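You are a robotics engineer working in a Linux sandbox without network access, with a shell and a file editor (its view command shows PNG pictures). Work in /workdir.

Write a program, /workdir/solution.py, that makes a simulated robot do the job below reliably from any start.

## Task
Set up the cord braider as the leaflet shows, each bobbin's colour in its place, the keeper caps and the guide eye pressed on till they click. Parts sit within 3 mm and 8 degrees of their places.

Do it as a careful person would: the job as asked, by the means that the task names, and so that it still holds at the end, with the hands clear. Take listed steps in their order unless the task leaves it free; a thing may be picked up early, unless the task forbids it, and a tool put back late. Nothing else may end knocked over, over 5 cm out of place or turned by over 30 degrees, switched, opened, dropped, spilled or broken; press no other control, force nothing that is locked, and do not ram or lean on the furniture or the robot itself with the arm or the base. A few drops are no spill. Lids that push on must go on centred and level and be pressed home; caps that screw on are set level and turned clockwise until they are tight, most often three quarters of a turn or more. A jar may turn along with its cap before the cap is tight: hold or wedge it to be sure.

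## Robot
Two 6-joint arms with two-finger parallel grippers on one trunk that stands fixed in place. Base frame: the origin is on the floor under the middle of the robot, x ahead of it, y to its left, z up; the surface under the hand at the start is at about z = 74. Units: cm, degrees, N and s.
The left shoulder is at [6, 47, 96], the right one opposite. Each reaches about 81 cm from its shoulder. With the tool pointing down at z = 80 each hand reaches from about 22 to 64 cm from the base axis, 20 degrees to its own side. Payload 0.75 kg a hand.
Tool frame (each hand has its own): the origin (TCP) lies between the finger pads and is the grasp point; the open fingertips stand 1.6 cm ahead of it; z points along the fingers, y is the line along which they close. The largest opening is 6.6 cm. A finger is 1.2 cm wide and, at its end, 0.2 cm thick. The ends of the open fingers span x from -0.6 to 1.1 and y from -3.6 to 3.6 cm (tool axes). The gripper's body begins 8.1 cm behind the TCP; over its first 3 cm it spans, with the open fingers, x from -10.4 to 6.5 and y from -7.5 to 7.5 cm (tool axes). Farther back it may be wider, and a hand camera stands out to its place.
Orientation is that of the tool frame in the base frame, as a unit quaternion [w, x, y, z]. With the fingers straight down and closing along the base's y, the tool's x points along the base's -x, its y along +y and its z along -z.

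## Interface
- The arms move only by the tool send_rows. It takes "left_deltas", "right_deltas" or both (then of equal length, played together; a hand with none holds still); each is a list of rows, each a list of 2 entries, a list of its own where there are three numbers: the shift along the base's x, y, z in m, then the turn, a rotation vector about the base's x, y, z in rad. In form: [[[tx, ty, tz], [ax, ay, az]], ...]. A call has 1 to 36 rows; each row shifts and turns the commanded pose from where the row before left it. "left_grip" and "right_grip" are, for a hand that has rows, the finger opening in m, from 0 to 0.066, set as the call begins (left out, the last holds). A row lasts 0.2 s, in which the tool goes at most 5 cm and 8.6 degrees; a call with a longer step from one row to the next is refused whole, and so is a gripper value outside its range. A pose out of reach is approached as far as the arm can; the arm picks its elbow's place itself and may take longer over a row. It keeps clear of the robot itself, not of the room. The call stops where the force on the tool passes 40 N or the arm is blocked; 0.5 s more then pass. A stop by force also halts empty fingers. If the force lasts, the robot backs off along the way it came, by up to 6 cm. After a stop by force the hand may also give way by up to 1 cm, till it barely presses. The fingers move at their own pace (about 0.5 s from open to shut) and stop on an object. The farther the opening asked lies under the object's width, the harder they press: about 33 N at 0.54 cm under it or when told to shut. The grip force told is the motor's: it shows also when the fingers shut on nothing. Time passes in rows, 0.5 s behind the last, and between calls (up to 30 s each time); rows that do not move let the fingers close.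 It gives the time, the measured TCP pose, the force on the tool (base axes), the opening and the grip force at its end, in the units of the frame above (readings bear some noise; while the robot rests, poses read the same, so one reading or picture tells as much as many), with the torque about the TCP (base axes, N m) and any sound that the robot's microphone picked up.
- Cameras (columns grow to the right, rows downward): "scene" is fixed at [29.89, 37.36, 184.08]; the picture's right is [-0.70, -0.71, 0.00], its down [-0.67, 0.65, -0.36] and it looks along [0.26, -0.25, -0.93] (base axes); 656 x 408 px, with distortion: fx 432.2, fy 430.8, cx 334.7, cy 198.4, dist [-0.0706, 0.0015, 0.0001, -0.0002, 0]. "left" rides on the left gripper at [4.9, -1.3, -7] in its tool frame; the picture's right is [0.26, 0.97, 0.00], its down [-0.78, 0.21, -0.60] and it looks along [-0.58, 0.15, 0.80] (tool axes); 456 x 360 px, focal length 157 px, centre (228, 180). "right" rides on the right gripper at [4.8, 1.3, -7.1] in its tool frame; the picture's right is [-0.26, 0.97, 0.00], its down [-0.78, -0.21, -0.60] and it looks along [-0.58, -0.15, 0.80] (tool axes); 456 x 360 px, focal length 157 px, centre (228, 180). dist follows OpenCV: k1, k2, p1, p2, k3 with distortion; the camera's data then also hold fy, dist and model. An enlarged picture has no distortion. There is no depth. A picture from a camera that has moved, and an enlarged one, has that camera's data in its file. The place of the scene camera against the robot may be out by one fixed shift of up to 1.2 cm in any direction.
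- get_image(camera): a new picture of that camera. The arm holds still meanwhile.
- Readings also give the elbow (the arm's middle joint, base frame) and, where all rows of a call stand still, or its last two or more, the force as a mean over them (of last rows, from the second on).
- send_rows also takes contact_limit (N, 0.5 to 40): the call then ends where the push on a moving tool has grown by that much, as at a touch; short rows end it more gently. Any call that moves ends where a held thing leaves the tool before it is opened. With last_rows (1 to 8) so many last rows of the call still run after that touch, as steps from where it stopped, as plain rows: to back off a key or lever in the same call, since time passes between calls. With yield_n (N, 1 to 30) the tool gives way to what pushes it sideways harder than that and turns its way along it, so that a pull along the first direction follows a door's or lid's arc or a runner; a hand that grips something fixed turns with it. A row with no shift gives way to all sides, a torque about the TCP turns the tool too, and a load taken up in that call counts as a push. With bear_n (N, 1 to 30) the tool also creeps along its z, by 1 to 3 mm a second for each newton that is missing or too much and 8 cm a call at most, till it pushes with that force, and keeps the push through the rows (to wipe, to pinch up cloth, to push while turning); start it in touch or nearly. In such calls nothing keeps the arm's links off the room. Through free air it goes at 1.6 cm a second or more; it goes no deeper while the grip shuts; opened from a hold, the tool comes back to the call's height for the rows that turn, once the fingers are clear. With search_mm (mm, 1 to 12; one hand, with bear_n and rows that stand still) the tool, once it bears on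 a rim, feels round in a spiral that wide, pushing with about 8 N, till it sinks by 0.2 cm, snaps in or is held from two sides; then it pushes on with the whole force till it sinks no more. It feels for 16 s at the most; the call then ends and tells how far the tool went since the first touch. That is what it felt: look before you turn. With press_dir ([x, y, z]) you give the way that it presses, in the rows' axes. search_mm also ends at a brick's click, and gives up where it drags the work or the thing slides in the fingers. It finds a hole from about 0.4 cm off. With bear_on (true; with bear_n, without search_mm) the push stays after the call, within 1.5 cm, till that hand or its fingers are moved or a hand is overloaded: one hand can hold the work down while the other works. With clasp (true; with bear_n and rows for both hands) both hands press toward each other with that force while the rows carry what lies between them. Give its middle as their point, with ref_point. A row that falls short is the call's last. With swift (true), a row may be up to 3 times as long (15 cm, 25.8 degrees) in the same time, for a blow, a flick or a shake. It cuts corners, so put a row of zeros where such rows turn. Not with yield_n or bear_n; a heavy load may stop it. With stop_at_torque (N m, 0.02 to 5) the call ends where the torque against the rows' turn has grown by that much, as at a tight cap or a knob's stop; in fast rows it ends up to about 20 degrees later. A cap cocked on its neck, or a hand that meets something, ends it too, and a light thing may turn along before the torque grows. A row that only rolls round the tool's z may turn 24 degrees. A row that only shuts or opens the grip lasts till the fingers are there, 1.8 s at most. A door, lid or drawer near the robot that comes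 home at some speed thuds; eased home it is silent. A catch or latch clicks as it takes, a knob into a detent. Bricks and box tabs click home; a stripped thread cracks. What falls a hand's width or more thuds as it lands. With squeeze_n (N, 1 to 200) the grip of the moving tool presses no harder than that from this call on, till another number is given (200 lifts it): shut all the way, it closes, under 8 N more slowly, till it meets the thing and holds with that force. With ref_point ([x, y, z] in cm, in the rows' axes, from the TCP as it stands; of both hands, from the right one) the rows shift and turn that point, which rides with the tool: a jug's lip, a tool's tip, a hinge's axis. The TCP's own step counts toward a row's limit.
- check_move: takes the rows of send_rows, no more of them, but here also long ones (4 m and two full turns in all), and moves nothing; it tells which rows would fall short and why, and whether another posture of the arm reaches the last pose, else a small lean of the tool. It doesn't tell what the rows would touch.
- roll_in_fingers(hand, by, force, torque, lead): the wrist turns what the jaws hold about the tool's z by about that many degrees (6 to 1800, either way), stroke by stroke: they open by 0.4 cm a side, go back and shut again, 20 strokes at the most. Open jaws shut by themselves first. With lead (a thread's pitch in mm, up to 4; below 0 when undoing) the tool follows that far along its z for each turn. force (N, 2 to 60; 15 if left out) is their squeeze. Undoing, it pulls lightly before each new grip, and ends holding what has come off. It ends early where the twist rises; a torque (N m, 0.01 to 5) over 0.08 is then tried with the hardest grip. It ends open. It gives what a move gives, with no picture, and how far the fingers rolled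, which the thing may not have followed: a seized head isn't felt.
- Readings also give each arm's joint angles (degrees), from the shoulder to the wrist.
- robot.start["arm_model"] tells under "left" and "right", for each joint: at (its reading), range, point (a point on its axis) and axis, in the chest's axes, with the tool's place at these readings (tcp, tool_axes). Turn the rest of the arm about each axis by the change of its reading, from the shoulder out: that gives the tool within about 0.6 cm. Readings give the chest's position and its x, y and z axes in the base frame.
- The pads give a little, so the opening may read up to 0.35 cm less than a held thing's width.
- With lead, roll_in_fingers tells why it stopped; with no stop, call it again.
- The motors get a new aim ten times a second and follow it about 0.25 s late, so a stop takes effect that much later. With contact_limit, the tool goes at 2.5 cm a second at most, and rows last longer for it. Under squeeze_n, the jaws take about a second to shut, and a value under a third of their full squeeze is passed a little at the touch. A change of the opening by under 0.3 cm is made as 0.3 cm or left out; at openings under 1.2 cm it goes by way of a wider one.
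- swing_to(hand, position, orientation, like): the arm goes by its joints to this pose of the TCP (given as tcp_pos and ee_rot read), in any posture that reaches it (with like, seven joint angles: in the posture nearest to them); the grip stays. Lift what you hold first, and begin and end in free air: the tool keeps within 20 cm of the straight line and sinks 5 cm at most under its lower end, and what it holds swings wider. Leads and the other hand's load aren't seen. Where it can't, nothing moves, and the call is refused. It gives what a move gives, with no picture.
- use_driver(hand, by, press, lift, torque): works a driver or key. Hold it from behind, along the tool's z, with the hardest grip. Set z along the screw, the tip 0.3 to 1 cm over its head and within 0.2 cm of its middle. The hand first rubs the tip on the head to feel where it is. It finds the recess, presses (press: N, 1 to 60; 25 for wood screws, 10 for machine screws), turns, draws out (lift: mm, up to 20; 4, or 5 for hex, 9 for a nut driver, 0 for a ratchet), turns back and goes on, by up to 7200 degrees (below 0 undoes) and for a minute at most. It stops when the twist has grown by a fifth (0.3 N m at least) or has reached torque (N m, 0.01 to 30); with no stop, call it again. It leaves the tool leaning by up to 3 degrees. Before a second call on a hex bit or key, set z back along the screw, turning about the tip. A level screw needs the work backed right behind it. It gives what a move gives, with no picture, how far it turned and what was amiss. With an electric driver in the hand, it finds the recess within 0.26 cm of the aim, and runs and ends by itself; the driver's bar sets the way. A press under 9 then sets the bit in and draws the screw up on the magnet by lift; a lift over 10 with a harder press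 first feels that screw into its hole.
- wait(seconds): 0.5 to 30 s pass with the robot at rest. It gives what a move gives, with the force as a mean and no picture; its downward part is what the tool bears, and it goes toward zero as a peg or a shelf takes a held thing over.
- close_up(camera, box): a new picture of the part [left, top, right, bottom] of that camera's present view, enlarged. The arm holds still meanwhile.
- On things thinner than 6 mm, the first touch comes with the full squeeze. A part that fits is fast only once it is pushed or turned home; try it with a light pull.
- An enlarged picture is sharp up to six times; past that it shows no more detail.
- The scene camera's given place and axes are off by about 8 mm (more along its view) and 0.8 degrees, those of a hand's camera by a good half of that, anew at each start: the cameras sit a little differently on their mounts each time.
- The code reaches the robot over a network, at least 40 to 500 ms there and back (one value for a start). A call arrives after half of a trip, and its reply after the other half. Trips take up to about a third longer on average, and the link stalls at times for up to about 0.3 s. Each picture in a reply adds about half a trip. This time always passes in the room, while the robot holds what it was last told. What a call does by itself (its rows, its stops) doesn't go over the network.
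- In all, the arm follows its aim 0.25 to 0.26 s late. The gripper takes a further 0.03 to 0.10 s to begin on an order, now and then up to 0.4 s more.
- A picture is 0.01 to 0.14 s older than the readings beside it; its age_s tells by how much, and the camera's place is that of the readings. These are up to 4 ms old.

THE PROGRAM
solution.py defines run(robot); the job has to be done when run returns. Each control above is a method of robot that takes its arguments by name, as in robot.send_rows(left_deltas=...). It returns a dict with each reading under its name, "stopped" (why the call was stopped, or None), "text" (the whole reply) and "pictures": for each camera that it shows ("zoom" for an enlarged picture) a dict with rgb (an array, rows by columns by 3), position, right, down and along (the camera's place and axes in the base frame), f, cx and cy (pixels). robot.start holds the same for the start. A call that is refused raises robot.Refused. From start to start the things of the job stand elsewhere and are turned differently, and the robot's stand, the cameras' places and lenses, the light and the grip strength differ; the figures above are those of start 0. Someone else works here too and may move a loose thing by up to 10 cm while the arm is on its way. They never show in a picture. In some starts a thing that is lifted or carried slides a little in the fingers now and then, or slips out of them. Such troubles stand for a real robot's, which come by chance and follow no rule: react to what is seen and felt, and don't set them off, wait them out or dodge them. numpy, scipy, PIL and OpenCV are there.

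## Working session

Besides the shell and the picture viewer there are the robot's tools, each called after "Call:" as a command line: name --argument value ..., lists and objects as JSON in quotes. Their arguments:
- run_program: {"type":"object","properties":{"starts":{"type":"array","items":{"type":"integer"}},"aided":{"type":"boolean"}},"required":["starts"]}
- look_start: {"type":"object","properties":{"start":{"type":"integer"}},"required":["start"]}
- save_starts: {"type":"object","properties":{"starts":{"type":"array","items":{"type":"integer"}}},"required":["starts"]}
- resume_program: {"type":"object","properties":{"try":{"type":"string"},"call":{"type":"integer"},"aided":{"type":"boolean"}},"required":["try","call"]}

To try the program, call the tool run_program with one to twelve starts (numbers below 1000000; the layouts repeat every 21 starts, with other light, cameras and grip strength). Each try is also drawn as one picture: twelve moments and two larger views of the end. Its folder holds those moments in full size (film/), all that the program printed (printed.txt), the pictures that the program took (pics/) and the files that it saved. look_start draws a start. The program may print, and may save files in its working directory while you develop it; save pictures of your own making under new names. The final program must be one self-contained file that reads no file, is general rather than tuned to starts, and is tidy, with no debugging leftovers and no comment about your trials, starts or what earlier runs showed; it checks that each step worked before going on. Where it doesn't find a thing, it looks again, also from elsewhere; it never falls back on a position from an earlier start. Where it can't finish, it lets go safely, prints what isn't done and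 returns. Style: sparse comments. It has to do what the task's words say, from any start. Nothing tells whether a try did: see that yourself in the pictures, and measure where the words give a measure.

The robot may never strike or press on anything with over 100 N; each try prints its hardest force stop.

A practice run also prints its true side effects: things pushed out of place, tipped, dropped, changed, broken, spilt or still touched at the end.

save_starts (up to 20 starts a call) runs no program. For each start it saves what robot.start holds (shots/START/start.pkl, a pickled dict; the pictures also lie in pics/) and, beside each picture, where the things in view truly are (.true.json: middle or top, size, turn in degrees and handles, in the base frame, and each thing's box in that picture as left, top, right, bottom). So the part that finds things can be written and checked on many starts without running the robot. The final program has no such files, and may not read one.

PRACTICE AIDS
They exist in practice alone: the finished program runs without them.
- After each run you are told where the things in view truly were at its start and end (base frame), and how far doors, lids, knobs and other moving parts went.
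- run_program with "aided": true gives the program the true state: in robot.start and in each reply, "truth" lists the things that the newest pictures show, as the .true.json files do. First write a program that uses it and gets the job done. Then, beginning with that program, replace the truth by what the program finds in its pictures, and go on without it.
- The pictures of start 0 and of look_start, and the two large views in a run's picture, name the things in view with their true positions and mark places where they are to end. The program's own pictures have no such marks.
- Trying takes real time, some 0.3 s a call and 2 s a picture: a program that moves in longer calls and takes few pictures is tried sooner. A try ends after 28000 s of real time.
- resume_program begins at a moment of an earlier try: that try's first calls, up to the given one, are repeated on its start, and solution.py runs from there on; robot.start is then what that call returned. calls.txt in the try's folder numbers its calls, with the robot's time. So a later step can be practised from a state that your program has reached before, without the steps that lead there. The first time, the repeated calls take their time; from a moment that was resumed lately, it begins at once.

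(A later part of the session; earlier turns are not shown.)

Call:
run_program --starts '[220,221,222,223,224,225,226,227,228,229,230]'

```text
start 220: the program ran to its end; ended at 1281 s after 545 calls; force stops 0; side effects: none; picture: runs/035_start220/film.png
truly, at the start (base frame, cm): bobbin carrier middle [34.8, 28.1, 75.2], turned 4.0 degrees; red cord bobbin middle [36.4, -37.2, 76.6], turned -102.0 degrees; bobbin carrier middle [62.3, 30.9, 78.7], turned 90.0 degrees; gold cord bobbin middle [64.1, -20.9, 76.6], turned -133.0 degrees; bobbin carrier middle [29.5, -4.6, 78.7], turned 156.0 degrees; red cord bobbin middle [32.7, -23.9, 76.6], turned 149.0 degrees; bobbin carrier middle [47.3, 8.3, 78.7], turned 131.0 degrees; blue cord bobbin middle [62.8, -55.2, 76.6], turned 57.0 degrees; guide arch middle [60.4, 13.0, 81.4], turned -75.0 degrees; hand crank middle [63.5, -42.0, 78.5], turned -71.0 degrees; keeper cap middle [36.8, -49.6, 74.7], turned -65.0 degrees; keeper cap middle [32.0, -50.0, 74.7], turned 146.0 degrees; keeper cap middle [48.6, -39.4, 74.7], turned 58.0 degrees; keeper cap middle [50.7, -34.6, 74.7], turned -82.0 degrees; ceramic guide eye middle [48.3, -29.8, 75.2], turned 178.0 degrees; carrier holder middle [35.9, 15.3, 75.1], turned -89.0 degrees
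truly, at the end (base frame, cm): bobbin carrier middle [44.5, -12.4, 81.8], turned -123.0 degrees; red cord bobbin middle [44.5, -3.7, 82.8], turned -83.0 degrees; bobbin carrier middle [53.3, -3.6, 81.8], turned 80.0 degrees; gold cord bobbin middle [44.4, -12.3, 82.8], turned -115.0 degrees; red cord bobbin middle [53.2, -12.5, 82.8], turned 115.0 degrees; bobbin carrier middle [44.5, -3.6, 81.8], turned 131.0 degrees; blue cord bobbin middle [53.3, -3.7, 82.8], turned 85.0 degrees; guide arch middle [48.9, -8.0, 85.5], turned -90.0 degrees; hand crank middle [46.5, -24.4, 80.4], turned 180.0 degrees; keeper cap middle [44.5, -3.6, 86.2], turned -75.0 degrees; keeper cap middle [44.5, -12.4, 86.2], turned -174.0 degrees; keeper cap middle [53.3, -12.4, 86.2], turned 116.0 degrees; keeper cap middle [53.3, -3.6, 86.2], turned -104.0 degrees; ceramic guide eye middle [48.9, -8.0, 92.4], turned 43.0 degrees
The braider is set up.

start 221: the program ran to its end; ended at 1402 s after 631 calls; force stops 0; side effects: none; picture: runs/035_start221/film.png
truly, at the start (base frame, cm): bobbin carrier middle [29.4, 11.5, 78.7], turned -66.0 degrees; red cord bobbin middle [23.9, -34.2, 76.6], turned -71.0 degrees; bobbin carrier middle [60.5, 5.5, 78.7], turned -121.0 degrees; gold cord bobbin middle [64.4, -11.2, 76.6], turned 154.0 degrees; bobbin carrier middle [61.4, 11.5, 78.7], turned -96.0 degrees; red cord bobbin middle [33.7, -37.4, 76.6], turned 92.0 degrees; bobbin carrier middle [61.0, 17.2, 78.7], turned -15.0 degrees; blue cord bobbin middle [44.0, -48.4, 76.6], turned -141.0 degrees; guide arch middle [60.8, 33.2, 81.4], turned -96.0 degrees; hand crank middle [54.9, -28.5, 78.5], turned -91.0 degrees; keeper cap middle [67.0, -25.4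, 74.7], turned 161.0 degrees; keeper cap middle [35.1, -31.1, 74.7], turned -58.0 degrees; keeper cap middle [55.5, -38.8, 74.7], turned 157.0 degrees; keeper cap middle [27.0, -12.2, 74.7], turned -115.0 degrees; ceramic guide eye middle [36.7, -23.0, 74.9], turned -162.0 degrees; carrier holder middle [45.2, 29.0, 75.1], turned -90.0 degrees
truly, at the end (base frame, cm): bobbin carrier middle [44.5, 6.4, 81.8], turned -93.0 degrees; red cord bobbin middle [53.2, -2.3, 82.8], turned -152.0 degrees; bobbin carrier middle [53.3, -2.4, 81.8], turned -169.0 degrees; gold cord bobbin middle [44.5, -2.4, 82.8], turned -173.0 degrees; bobbin carrier middle [53.3, 6.4, 81.8], turned -96.0 degrees; red cord bobbin middle [44.5, 6.4, 82.8], turned 52.0 degrees; bobbin carrier middle [44.5, -2.4, 81.8], turned -114.0 degrees; blue cord bobbin middle [53.2, 6.5, 82.8], turned -6.0 degrees; guide arch middle [48.9, 2.0, 85.5], turned -90.0 degrees; hand crank middle [46.5, -14.4, 80.4], turned -180.0 degrees; keeper cap middle [44.5, 6.4, 86.2], turned -140.0 degrees; keeper cap middle [44.5, -2.4, 86.2], turned 23.0 degrees; keeper cap middle [53.3, -2.4, 86.2], turned 153.0 degrees; keeper cap middle [53.3, 6.4, 86.2], turned -49.0 degrees; ceramic guide eye middle [48.9, 2.0, 92.4], turned 68.0 degrees
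Setback: the carrier slipped out of the fingers.
Setback: the blue bobbin is not where it was.
The braider is set up.

start 222: the program ran to its end; ended at 1549 s after 636 calls; force stops 0; side effects: none; picture: runs/035_start222/film.png
truly, at the start (base frame, cm): bobbin carrier middle [30.5, 26.3, 78.7], turned -84.0 degrees; red cord bobbin middle [38.9, -3.4, 76.6], turned 21.0 degrees; bobbin carrier middle [47.7, 34.6, 78.7], turned 104.0 degrees; gold cord bobbin middle [60.4, 14.8, 76.6], turned -62.0 degrees; bobbin carrier middle [55.7, 53.5, 77.4], turned 161.0 degrees; red cord bobbin middle [34.1, 3.6, 76.6], turned 124.0 degrees; bobbin carrier middle [33.6, 37.0, 78.7], turned -52.0 degrees; blue cord bobbin middle [62.2, 5.1, 76.6], turned 177.0 degrees; guide arch middle [62.0, 44.2, 81.4], turned -76.0 degrees; hand crank middle [58.1, -12.3, 78.5], turned -105.0 degrees; keeper cap middle [53.2, -26.1, 74.7], turned -48.0 degrees; keeper cap middle [49.0, -2.4, 74.7], turned -62.0 degrees; keeper cap middle [41.9, -17.6, 74.7], turned -44.0 degrees; keeper cap middle [22.6, -6.0, 74.7], turned 7.0 degrees; ceramic guide eye middle [44.7, -16.8, 74.9], turned -127.0 degrees; crank holder middle [58.3, -11.3, 75.8], turned -105.0 degrees
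truly, at the end (base frame, cm): red cord bobbin middle [44.6, 26.4, 82.8], turned 20.0 degrees; bobbin carrier middle [44.5, 26.4, 81.8], turned -176.0 degrees; gold cord bobbin middle [44.6, 17.6, 82.8], turned -122.0 degrees; bobbin carrier middle [44.5, 17.6, 81.8], turned -151.0 degrees; red cord bobbin middle [53.3, 17.7, 82.8], turned 143.0 degrees; blue cord bobbin middle [53.3, 26.4, 82.8], turned 137.0 degrees; guide arch middle [48.9, 22.0, 85.5], turned -90.0 degrees; hand crank middle [46.5, 5.6, 80.4], turned -180.0 degrees; keeper cap middle [44.5, 17.6, 86.2], turned 22.0 degrees; keeper cap middle [53.3, 17.6, 86.2], turned -26.0 degrees; keeper cap middle [44.5, 26.4, 86.2], turned -25.0 degrees; keeper cap middle [53.2, 26.4, 86.2], turned -179.0 degrees; ceramic guide eye middle [48.9, 22.0, 92.4], turned -148.0 degrees; carrier holder middle [45.6, 51.4, 75.1], turned -87.0 degrees
Setback: the crank cannot be brought to its place as it is held.
Setback: the crank cannot be brought to its place as it is held.
Setback: the crank cannot be brought to its place as it is held.
Setback: the crank cannot be brought to its place as it is held.
Setback: the crank cannot be brought to its place as it is held.
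Setback: the crank cannot be brought to its place as it is held.
Setback: the crank cannot be brought to its place as it is held.
Setback: the crank cannot be brought to its place as it is held.
Setback: the crank cannot be brought to its place as it is held.
Setback: the crank cannot be brought to its place as it is held.
Setback: the crank cannot be brought to its place as it is held.
Setback: the crank cannot be brought to its place as it is held.
Setback: the crank cannot be brought to its place as it is held.
Setback: the crank cannot be brought to its place as it is held.
Setback: the crank cannot be brought to its place as it is held.
Setback: the crank cannot be brought to its place as it is held.
Setback: the crank cannot be brought to its place as it is held.
Setback: the crank cannot be brought to its place as it is held.
Setback: the crank cannot be brought to its place as it is held.
Setback: the crank cannot be brought to its place as it is held.
Setback: the crank cannot be brought to its place as it is held.
Setback: the crank cannot be brought to its place as it is held.
Setback: the crank cannot be brought to its place as it is held.
Setback: the crank cannot be brought to its place as it is held.
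Setback: the crank cannot be brought to its place as it is held.
Setback: the crank cannot be brought to its place as it is held.
The braider is set up.

start 223: the program ran to its end; ended at 1478 s after 622 calls; force stops 0; side effects: none; picture: runs/035_start223/film.png
truly, at the start (base frame, cm): bobbin carrier middle [29.3, 6.3, 78.7], turned 4.0 degrees; red cord bobbin middle [66.3, -36.1, 76.6], turned 178.0 degrees; bobbin carrier middle [65.6, 12.4, 78.7], turned -119.0 degrees; gold cord bobbin middle [50.5, -29.6, 76.6], turned -66.0 degrees; bobbin carrier middle [27.6, 17.6, 78.7], turned 95.0 degrees; red cord bobbin middle [30.1, -38.3, 76.6], turned 148.0 degrees; bobbin carrier middle [55.2, 38.3, 78.7], turned -18.0 degrees; blue cord bobbin middle [48.8, -44.4, 76.6], turned 113.0 degrees; guide arch middle [63.6, 32.9, 81.4], turned -78.0 degrees; hand crank middle [57.7, -31.3, 78.5], turned -90.0 degrees; keeper cap middle [31.1, -13.2, 74.7], turned -101.0 degrees; keeper cap middle [33.8, -22.5, 74.7], turned -57.0 degrees; keeper cap middle [29.9, -26.9, 74.7], turned 83.0 degrees; keeper cap middle [29.2, -31.3, 74.7], turned 12.0 degrees; ceramic guide eye middle [34.9, -29.5, 74.9], turned -31.0 degrees; carrier holder middle [45.2, 29.0, 75.1], turned -90.0 degrees
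truly, at the end (base frame, cm): bobbin carrier middle [44.5, -2.4, 81.8], turned 65.0 degrees; red cord bobbin middle [44.6, 6.4, 82.8], turned -152.0 degrees; bobbin carrier middle [53.3, -2.4, 81.8], turned -171.0 degrees; gold cord bobbin middle [44.5, -2.5, 82.8], turned 14.0 degrees; bobbin carrier middle [44.5, 6.4, 81.8], turned 144.0 degrees; red cord bobbin middle [53.3, -2.4, 82.8], turned 97.0 degrees; blue cord bobbin middle [53.3, 6.4, 82.8], turned -109.0 degrees; guide arch middle [48.9, 2.0, 85.5], turned -90.0 degrees; hand crank middle [46.5, -14.4, 80.4], turned 180.0 degrees; keeper cap middle [53.3, 6.4, 86.2], turned 9.0 degrees; keeper cap middle [53.3, -2.4, 86.2], turned -8.0 degrees; keeper cap middle [44.5, -2.4, 86.2], turned 142.0 degrees; keeper cap middle [44.5, 6.4, 86.2], turned -46.0 degrees; ceramic guide eye middle [48.9, 2.0, 92.4], turned -80.0 degrees
Setback: the keeper cap is not where it was.
The braider is set up.

start 224: the program ran to its end; ended at 1289 s after 532 calls; force stops 0; side effects: none; picture: runs/035_start224/film.png
truly, at the start (base frame, cm): bobbin carrier middle [34.2, 30.0, 78.7], turned -134.0 degrees; red cord bobbin middle [64.5, -4.7, 76.6], turned 94.0 degrees; bobbin carrier middle [65.3, 8.6, 78.7], turned -23.0 degrees; gold cord bobbin middle [69.1, -32.8, 76.6], turned 152.0 degrees; bobbin carrier middle [35.6, 12.6, 78.7], turned 122.0 degrees; red cord bobbin middle [38.8, -27.7, 76.6], turned -35.0 degrees; bobbin carrier middle [28.4, 42.4, 78.7], turned -45.0 degrees; blue cord bobbin middle [46.6, -48.1, 76.6], turned 7.0 degrees; guide arch middle [58.9, 29.6, 81.4], turned -73.0 degrees; hand crank middle [54.7, -28.2, 78.5], turned -78.0 degrees; keeper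 cap middle [50.1, -43.2, 74.7], turned 177.0 degrees; keeper cap middle [47.2, -54.3, 74.7], turned -32.0 degrees; keeper cap middle [36.8, -17.0, 74.7], turned 46.0 degrees; keeper cap middle [64.2, -16.0, 74.7], turned 54.0 degrees; ceramic guide eye middle [43.5, -13.1, 75.9], turned -7.0 degrees; crank holder middle [54.5, -27.2, 75.8], turned -78.0 degrees
truly, at the end (base frame, cm): bobbin carrier middle [53.3, 6.5, 81.8], turned -108.0 degrees; red cord bobbin middle [44.6, 6.4, 82.8], turned 54.0 degrees; bobbin carrier middle [53.3, -2.4, 81.8], turned -73.0 degrees; gold cord bobbin middle [44.5, -2.4, 82.8], turned 145.0 degrees; bobbin carrier middle [44.5, -2.4, 81.8], turned 145.0 degrees; red cord bobbin middle [53.3, -2.4, 82.8], turned -74.0 degrees; bobbin carrier middle [44.5, 6.4, 81.8], turned 167.0 degrees; blue cord bobbin middle [53.3, 6.4, 82.8], turned -78.0 degrees; guide arch middle [48.9, 2.0, 85.5], turned -90.0 degrees; hand crank middle [46.5, -14.3, 80.4], turned -180.0 degrees; keeper cap middle [53.3, -2.4, 86.2], turned 167.0 degrees; keeper cap middle [44.5, -2.4, 86.2], turned 22.0 degrees; keeper cap middle [44.5, 6.4, 86.2], turned 7.0 degrees; keeper cap middle [53.3, 6.5, 86.2], turned 165.0 degrees; ceramic guide eye middle [48.9, 2.0, 92.4], turned 33.0 degrees
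The braider is set up.

start 225: the program ran to its end; ended at 1746 s after 648 calls; force stops 0; side effects: none; picture: runs/035_start225/film.png
truly, at the start (base frame, cm): bobbin carrier middle [62.9, 14.7, 78.7], turned 149.0 degrees; red cord bobbin middle [62.7, -9.8, 76.6], turned 74.0 degrees; bobbin carrier middle [71.6, 39.8, 78.7], turned -168.0 degrees; gold cord bobbin middle [32.8, -41.6, 76.6], turned -91.0 degrees; bobbin carrier middle [33.5, 26.9, 78.7], turned -55.0 degrees; red cord bobbin middle [37.0, 0.9, 76.6], turned 83.0 degrees; bobbin carrier middle [40.8, 47.1, 78.7], turned -95.0 degrees; blue cord bobbin middle [50.4, -20.0, 76.6], turned 155.0 degrees; guide arch middle [58.9, 36.9, 81.4], turned -87.0 degrees; hand crank middle [63.0, -23.9, 78.5], turned -89.0 degrees; keeper cap middle [51.2, -28.7, 74.7], turned -111.0 degrees; keeper cap middle [45.2, -31.9, 74.7], turned 60.0 degrees; keeper cap middle [39.7, -24.2, 74.7], turned 78.0 degrees; keeper cap middle [46.2, -44.2, 74.7], turned -117.0 degrees; ceramic guide eye middle [42.3, -17.3, 74.9], turned -159.0 degrees; carrier holder middle [45.2, 34.0, 75.1], turned -90.0 degrees
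truly, at the end (base frame, cm): bobbin carrier middle [53.3, 2.6, 81.8], turned 110.0 degrees; red cord bobbin middle [53.3, 2.6, 82.8], turned 54.0 degrees; bobbin carrier middle [53.3, 11.4, 81.8], turned -178.0 degrees; gold cord bobbin middle [44.4, 2.7, 82.8], turned -112.0 degrees; bobbin carrier middle [44.5, 2.6, 81.8], turned -99.0 degrees; red cord bobbin middle [44.4, 11.3, 82.8], turned 74.0 degrees; bobbin carrier middle [44.5, 11.4, 81.8], turned -22.0 degrees; blue cord bobbin middle [53.3, 11.4, 82.8], turned -75.0 degrees; guide arch middle [48.9, 7.0, 85.5], turned -90.0 degrees; hand crank middle [63.0, -23.9, 78.5], turned -89.0 degrees; keeper cap middle [53.3, 2.6, 86.2], turned -142.0 degrees; keeper cap middle [44.5, 2.6, 86.2], turned 51.0 degrees; keeper cap middle [53.3, 11.4, 86.2], turned -111.0 degrees; keeper cap middle [44.5, 11.4, 86.2], turned 54.0 degrees; ceramic guide eye middle [24.3, 1.6, 75.0], turned -127.0 degrees; carrier holder middle [45.2, 34.0, 75.1], turned -90.0 degrees
Setback: the guide eye is not where it was.
Setback: the guide eye is not where it was.
Setback: the guide eye is not where it was.
Setback: the guide eye is not where it was.
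Setback: the guide eye is not where it was.
Setback: the guide eye is not where it was.
Stopped: the guide eye is not where it was. Not done: guide eye, crank.

start 226: the program ran to its end; ended at 1577 s after 616 calls; force stops 0; side effects: none; picture: runs/035_start226/film.png
truly, at the start (base frame, cm): bobbin carrier middle [34.9, 30.3, 78.7], turned -66.0 degrees; red cord bobbin middle [37.7, -20.6, 76.6], turned 129.0 degrees; bobbin carrier middle [39.1, 19.3, 78.7], turned 172.0 degrees; gold cord bobbin middle [33.1, -5.1, 76.6], turned -79.0 degrees; bobbin carrier middle [57.2, 14.4, 78.7], turned -1.0 degrees; red cord bobbin middle [63.3, -8.7, 76.6], turned -72.0 degrees; bobbin carrier middle [58.5, 4.0, 78.7], turned 48.0 degrees; blue cord bobbin middle [34.6, -27.2, 76.6], turned -102.0 degrees; guide arch middle [60.7, 30.2, 81.4], turned -97.0 degrees; hand crank middle [59.1, -35.8, 78.5], turned -77.0 degrees; keeper cap middle [46.5, -36.7, 74.7], turned 110.0 degrees; keeper cap middle [63.6, -17.2, 74.7], turned -140.0 degrees; keeper cap middle [40.5, -36.0, 74.7], turned -53.0 degrees; keeper cap middle [58.8, -23.3, 74.7], turned 178.0 degrees; ceramic guide eye middle [32.7, -12.1, 74.9], turned 86.0 degrees; carrier holder middle [45.2, 29.0, 75.1], turned -90.0 degrees
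truly, at the end (base frame, cm): bobbin carrier middle [44.5, 6.4, 81.8], turned -76.0 degrees; red cord bobbin middle [53.2, -2.4, 82.8], turned 87.0 degrees; bobbin carrier middle [53.3, 6.4, 81.8], turned -147.0 degrees; gold cord bobbin middle [44.5, -2.4, 82.8], turned -50.0 degrees; bobbin carrier middle [44.5, -2.4, 81.8], turned -82.0 degrees; red cord bobbin middle [44.5, 6.3, 82.8], turned -53.0 degrees; bobbin carrier middle [53.3, -2.4, 81.8], turned -26.0 degrees; blue cord bobbin middle [53.3, 6.4, 82.8], turned -83.0 degrees; guide arch middle [48.9, 2.0, 85.5], turned -90.0 degrees; hand crank middle [46.5, -14.4, 80.4], turned 180.0 degrees; keeper cap middle [44.5, 6.4, 86.2], turned 99.0 degrees; keeper cap middle [53.3, 6.4, 86.2], turned -78.0 degrees; keeper cap middle [44.5, -2.4, 86.2], turned -65.0 degrees; keeper cap middle [53.3, -2.4, 86.2], turned 167.0 degrees; ceramic guide eye middle [48.9, 2.0, 92.4], turned 97.0 degrees
Setback: no straight way for the left hand.
Setback: the keeper cap is not where it was.
The braider is set up.

start 227: the program ran to its end; ended at 1549 s after 719 calls; force stops 0; side effects: none; picture: runs/035_start227/film.png
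truly, at the start (base frame, cm): bobbin carrier middle [48.5, 19.8, 78.7], turned 139.0 degrees; red cord bobbin middle [36.8, -36.4, 76.6], turned 59.0 degrees; bobbin carrier middle [34.3, 23.6, 78.7], turned 77.0 degrees; gold cord bobbin middle [59.6, -37.1, 76.6], turned 156.0 degrees; bobbin carrier middle [54.2, 23.2, 78.7], turned -91.0 degrees; red cord bobbin middle [70.4, -23.9, 76.6], turned -22.0 degrees; bobbin carrier middle [69.8, 35.3, 78.7], turned -42.0 degrees; blue cord bobbin middle [51.8, -50.0, 76.6], turned 121.0 degrees; guide arch middle [61.5, 34.4, 81.4], turned -89.0 degrees; hand crank middle [62.7, -26.3, 78.5], turned -90.0 degrees; keeper cap middle [52.7, -29.7, 74.7], turned 152.0 degrees; keeper cap middle [34.2, -8.7, 74.7], turned 130.0 degrees; keeper cap middle [52.1, -16.5, 74.7], turned 39.0 degrees; keeper cap middle [56.5, -18.5, 74.7], turned 40.0 degrees; ceramic guide eye middle [54.2, -34.3, 74.9], turned -85.0 degrees; crank holder middle [62.7, -25.3, 75.8], turned -90.0 degrees
truly, at the end (base frame, cm): bobbin carrier middle [49.5, 2.6, 81.8], turned -171.0 degrees; red cord bobbin middle [49.5, 11.4, 82.8], turned 109.0 degrees; bobbin carrier middle [49.5, 11.4, 81.8], turned -171.0 degrees; gold cord bobbin middle [49.4, 2.5, 82.8], turned 166.0 degrees; bobbin carrier middle [58.3, 2.6, 81.8], turned -92.0 degrees; red cord bobbin middle [58.4, 2.7, 82.8], turned -42.0 degrees; bobbin carrier middle [58.3, 11.4, 81.8], turned -41.0 degrees; blue cord bobbin middle [58.3, 11.3, 82.8], turned -68.0 degrees; guide arch middle [53.9, 7.0, 85.5], turned -90.0 degrees; hand crank middle [51.5, -9.4, 80.4], turned -180.0 degrees; keeper cap middle [58.3, 11.4, 86.2], turned -158.0 degrees; keeper cap middle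 [49.5, 11.4, 86.2], turned 149.0 degrees; keeper cap middle [49.5, 2.6, 86.2], turned 29.0 degrees; ceramic guide eye middle [53.9, 7.0, 92.4], turned -3.0 degrees
The braider is set up.

start 228: the program ran to its end; ended at 1229 s after 559 calls; force stops 0; side effects: none; picture: runs/035_start228/film.png
truly, at the start (base frame, cm): bobbin carrier middle [31.5, 28.5, 78.7], turned -145.0 degrees; red cord bobbin middle [44.2, -44.3, 76.6], turned -86.0 degrees; bobbin carrier middle [30.2, 13.0, 78.7], turned -148.0 degrees; gold cord bobbin middle [32.9, -30.7, 76.6], turned 151.0 degrees; bobbin carrier middle [41.6, 36.1, 78.7], turned 70.0 degrees; red cord bobbin middle [38.3, -60.8, 76.6], turned 169.0 degrees; bobbin carrier middle [33.6, 5.2, 78.7], turned -102.0 degrees; blue cord bobbin middle [33.6, -14.3, 76.6], turned 152.0 degrees; guide arch middle [61.7, 20.5, 81.4], turned -116.0 degrees; hand crank middle [55.4, -44.2, 78.5], turned -117.0 degrees; keeper cap middle [59.6, -21.2, 74.7], turned 159.0 degrees; keeper cap middle [61.2, -30.3, 74.7], turned -164.0 degrees; keeper cap middle [44.1, -38.0, 74.7], turned 159.0 degrees; keeper cap middle [72.0, -34.3, 74.7], turned 118.0 degrees; ceramic guide eye middle [59.8, -45.0, 74.9], turned -7.0 degrees; carrier holder middle [45.2, 19.0, 75.1], turned -90.0 degrees
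truly, at the end (base frame, cm): bobbin carrier middle [53.3, -3.6, 81.8], turned 75.0 degrees; red cord bobbin middle [53.3, -12.4, 82.8], turned -66.0 degrees; bobbin carrier middle [53.3, -12.4, 81.8], turned -156.0 degrees; gold cord bobbin middle [44.4, -12.4, 82.8], turned 140.0 degrees; bobbin carrier middle [44.5, -3.6, 81.8], turned 15.0 degrees; red cord bobbin middle [44.5, -3.7, 82.8], turned -151.0 degrees; bobbin carrier middle [44.5, -12.4, 81.8], turned -154.0 degrees; blue cord bobbin middle [53.4, -3.6, 82.8], turned 177.0 degrees; guide arch middle [48.9, -8.0, 85.5], turned -90.0 degrees; hand crank middle [46.5, -24.4, 80.4], turned -180.0 degrees; keeper cap middle [53.3, -12.4, 86.2], turned -159.0 degrees; keeper cap middle [44.5, -3.6, 86.2], turned -116.0 degrees; keeper cap middle [44.5, -12.4, 86.2], turned 138.0 degrees; keeper cap middle [53.3, -3.6, 86.2], turned 139.0 degrees; ceramic guide eye middle [48.9, -8.0, 92.4], turned 62.0 degrees
Setback: the carrier slipped out of the fingers.
The braider is set up.

start 229: the program ran to its end; ended at 2193 s after 1104 calls; force stops 0; side effects: none; picture: runs/035_start229/film.png
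truly, at the start (base frame, cm): bobbin carrier middle [57.6, 17.2, 78.7], turned 172.0 degrees; red cord bobbin middle [43.0, -40.2, 76.6], turned 43.0 degrees; bobbin carrier middle [45.9, 19.5, 78.7], turned 24.0 degrees; gold cord bobbin middle [33.6, -6.7, 76.6], turned -156.0 degrees; bobbin carrier middle [64.4, 26.2, 78.7], turned -158.0 degrees; red cord bobbin middle [47.4, -28.2, 76.6], turned 155.0 degrees; bobbin carrier middle [27.6, 4.8, 78.7], turned 178.0 degrees; blue cord bobbin middle [65.8, -18.9, 76.6], turned -54.0 degrees; guide arch middle [56.2, 34.1, 81.4], turned -92.0 degrees; hand crank middle [63.5, -35.1, 78.5], turned -57.0 degrees; keeper cap middle [46.2, -53.0, 74.7], turned -68.0 degrees; keeper cap middle [34.4, -32.8, 74.7], turned -5.0 degrees; keeper cap middle [67.6, -31.1, 74.7], turned 64.0 degrees; keeper cap middle [27.3, -36.8, 74.7], turned 107.0 degrees; ceramic guide eye middle [65.5, -29.6, 74.9], turned 71.0 degrees; carrier holder middle [45.2, 29.0, 75.1], turned -90.0 degrees
truly, at the end (base frame, cm): red cord bobbin middle [53.4, -2.3, 82.8], turned 18.0 degrees; gold cord bobbin middle [44.5, -2.4, 82.8], turned -166.0 degrees; bobbin carrier middle [44.5, 6.4, 81.8], turned -116.0 degrees; red cord bobbin middle [44.5, 6.4, 82.8], turned -134.0 degrees; bobbin carrier middle [53.3, -2.4, 81.8], turned 115.0 degrees; blue cord bobbin middle [53.3, 6.5, 82.8], turned -44.0 degrees; guide arch middle [48.9, 2.0, 85.5], turned 90.0 degrees; hand crank middle [20.9, -5.1, 76.1], turned 150.0 degrees; keeper cap middle [44.5, 6.4, 86.2], turned -66.0 degrees; keeper cap middle [53.3, 6.4, 86.2], turned 134.0 degrees; keeper cap middle [44.5, -2.4, 86.2], turned 93.0 degrees; keeper cap middle [53.3, -2.4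, 86.2], turned 0.0 degrees; ceramic guide eye middle [48.9, 2.0, 92.4], turned 73.0 degrees
Setback: the crank slipped out of the fingers.
Setback: the crank is not to be found.
Setback: the crank is not to be found.
Setback: the crank is not to be found.
Setback: the crank is not to be found.
Setback: the crank is not to be found.
Stopped: the crank is not to be found. Not done: crank.

start 230: the program ran to its end; ended at 1519 s after 651 calls; force stops 0; side effects: none; picture: runs/035_start230/film.png
truly, at the start (base frame, cm): bobbin carrier middle [73.2, 42.1, 78.7], turned -56.0 degrees; red cord bobbin middle [34.2, -25.0, 76.6], turned -76.0 degrees; bobbin carrier middle [63.0, 10.7, 78.7], turned -16.0 degrees; gold cord bobbin middle [41.2, -38.3, 76.6], turned 82.0 degrees; bobbin carrier middle [39.0, 13.5, 78.7], turned -105.0 degrees; red cord bobbin middle [51.0, -36.6, 76.6], turned -154.0 degrees; bobbin carrier middle [32.3, 36.0, 78.7], turned -6.0 degrees; blue cord bobbin middle [33.9, -3.4, 76.6], turned 36.0 degrees; guide arch middle [55.6, 33.0, 81.4], turned -89.0 degrees; hand crank middle [61.0, -28.9, 78.5], turned -91.0 degrees; keeper cap middle [50.3, -50.6, 74.7], turned 164.0 degrees; keeper cap middle [46.4, -19.6, 74.7], turned -106.0 degrees; keeper cap middle [52.7, -22.4, 74.7], turned 117.0 degrees; keeper cap middle [61.0, -15.6, 74.7], turned 19.0 degrees; ceramic guide eye middle [56.8, -14.9, 74.9], turned -91.0 degrees; carrier holder middle [45.2, 34.0, 75.1], turned -90.0 degrees
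truly, at the end (base frame, cm): bobbin carrier middle [53.3, 11.4, 81.8], turned -90.0 degrees; red cord bobbin middle [44.5, 11.5, 82.8], turned -147.0 degrees; bobbin carrier middle [53.3, 2.6, 81.8], turned -64.0 degrees; gold cord bobbin middle [44.5, 2.6, 82.8], turned 70.0 degrees; bobbin carrier middle [44.5, 2.6, 81.8], turned -155.0 degrees; red cord bobbin middle [53.3, 2.6, 82.8], turned 155.0 degrees; bobbin carrier middle [44.5, 11.4, 81.8], turned -136.0 degrees; blue cord bobbin middle [53.3, 11.4, 82.8], turned 86.0 degrees; guide arch middle [48.9, 7.0, 85.5], turned -90.0 degrees; hand crank middle [46.5, -9.4, 80.4], turned -180.0 degrees; keeper cap middle [53.3, 11.4, 86.2], turned -76.0 degrees; keeper cap middle [44.5, 2.6, 86.2], turned -66.0 degrees; keeper cap middle [53.3, 2.6, 86.2], turned 96.0 degrees; keeper cap middle [44.5, 11.4, 86.2], turned 178.0 degrees; ceramic guide eye middle [48.9, 7.0, 92.4], turned -30.0 degrees
The braider is set up.
```

```bash
cd /workdir && ls src ex | head -120 && wc -l src/*.py && cat build.sh && ls runs/035_start225 && ls runs/035_start225/pics | wc -l && ls runs/035_start229/pics | wc -l
```

```text
ex:
an3.py
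an3b.py
an3c.py
base0.py
bases.pkl
bases2.pkl
cal.pkl
chk1.py
col.py
d1.py
dev.py
dev2.py
e1.py
e10.py
e11.py
e12.py
e2.py
e8.py
e9.py
errmodel.py
errmodel2.py
fa.py
final_029.py
final_034.py
fing.py
fing2.py
fit.pkl
fitbase.py
fitparts.py
i_job_old.py
k1.py
k2.py
kin0.py
lf.py
mode_drop.py
mode_resume190.py
showlog.py
sim.py
src_ctx5
src_ctx6
src_ctx7
src_ctx8
sub.py
t1.py
t10.py
t11.py
t12.py
t13.py
t14.py
t15.py
t16.py
t17.py
t18.py
t19.py
t2.py
t20.py
t21.py
t22.py
t23.py
t24.py
t25.py
t26.py
t27.py
t28.py
t29.py
t3.py
t30.py
t31.py
t32.py
t33.py
t34.py
t35.py
t36.py
t4.py
t5.py
t6.py
t7.py
t8.py
t9.py
truth.py
undef.py
x20.py
x3.py
x4.py
x5.py
x6.py
x7.py
x8.py
x9.py
xcommon.py
xlib.py
xs.py

src:
a_geom.py
b_kin.py
b_shape.py
c_parts.py
d_view.py
f_arm.py
g_find.py
h_plan.py
i_cell.py
j_skill.py
k_job.py
  101 src/a_geom.py
   43 src/b_kin.py
  110 src/b_shape.py
  221 src/c_parts.py
  185 src/d_view.py
  256 src/f_arm.py
  178 src/g_find.py
  117 src/h_plan.py
  249 src/i_cell.py
  230 src/j_skill.py
  277 src/k_job.py
 1967 total
#!/bin/bash
# build.sh: debug build; build.sh final: without the lines marked #D and the hooks
cd /workdir
if [ "$1" = final ]; then cat src/*.py | grep -v '  #D$' > solution.py; else cat src/*.py ex/xcommon.py "$@" > solution.py; fi
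python -m pyflakes solution.py 2>/dev/null; python -c "compile(open('solution.py').read(),'s','exec')"
calls.txt
film
film.png
pics
printed.txt
solution.py
460
1164
```

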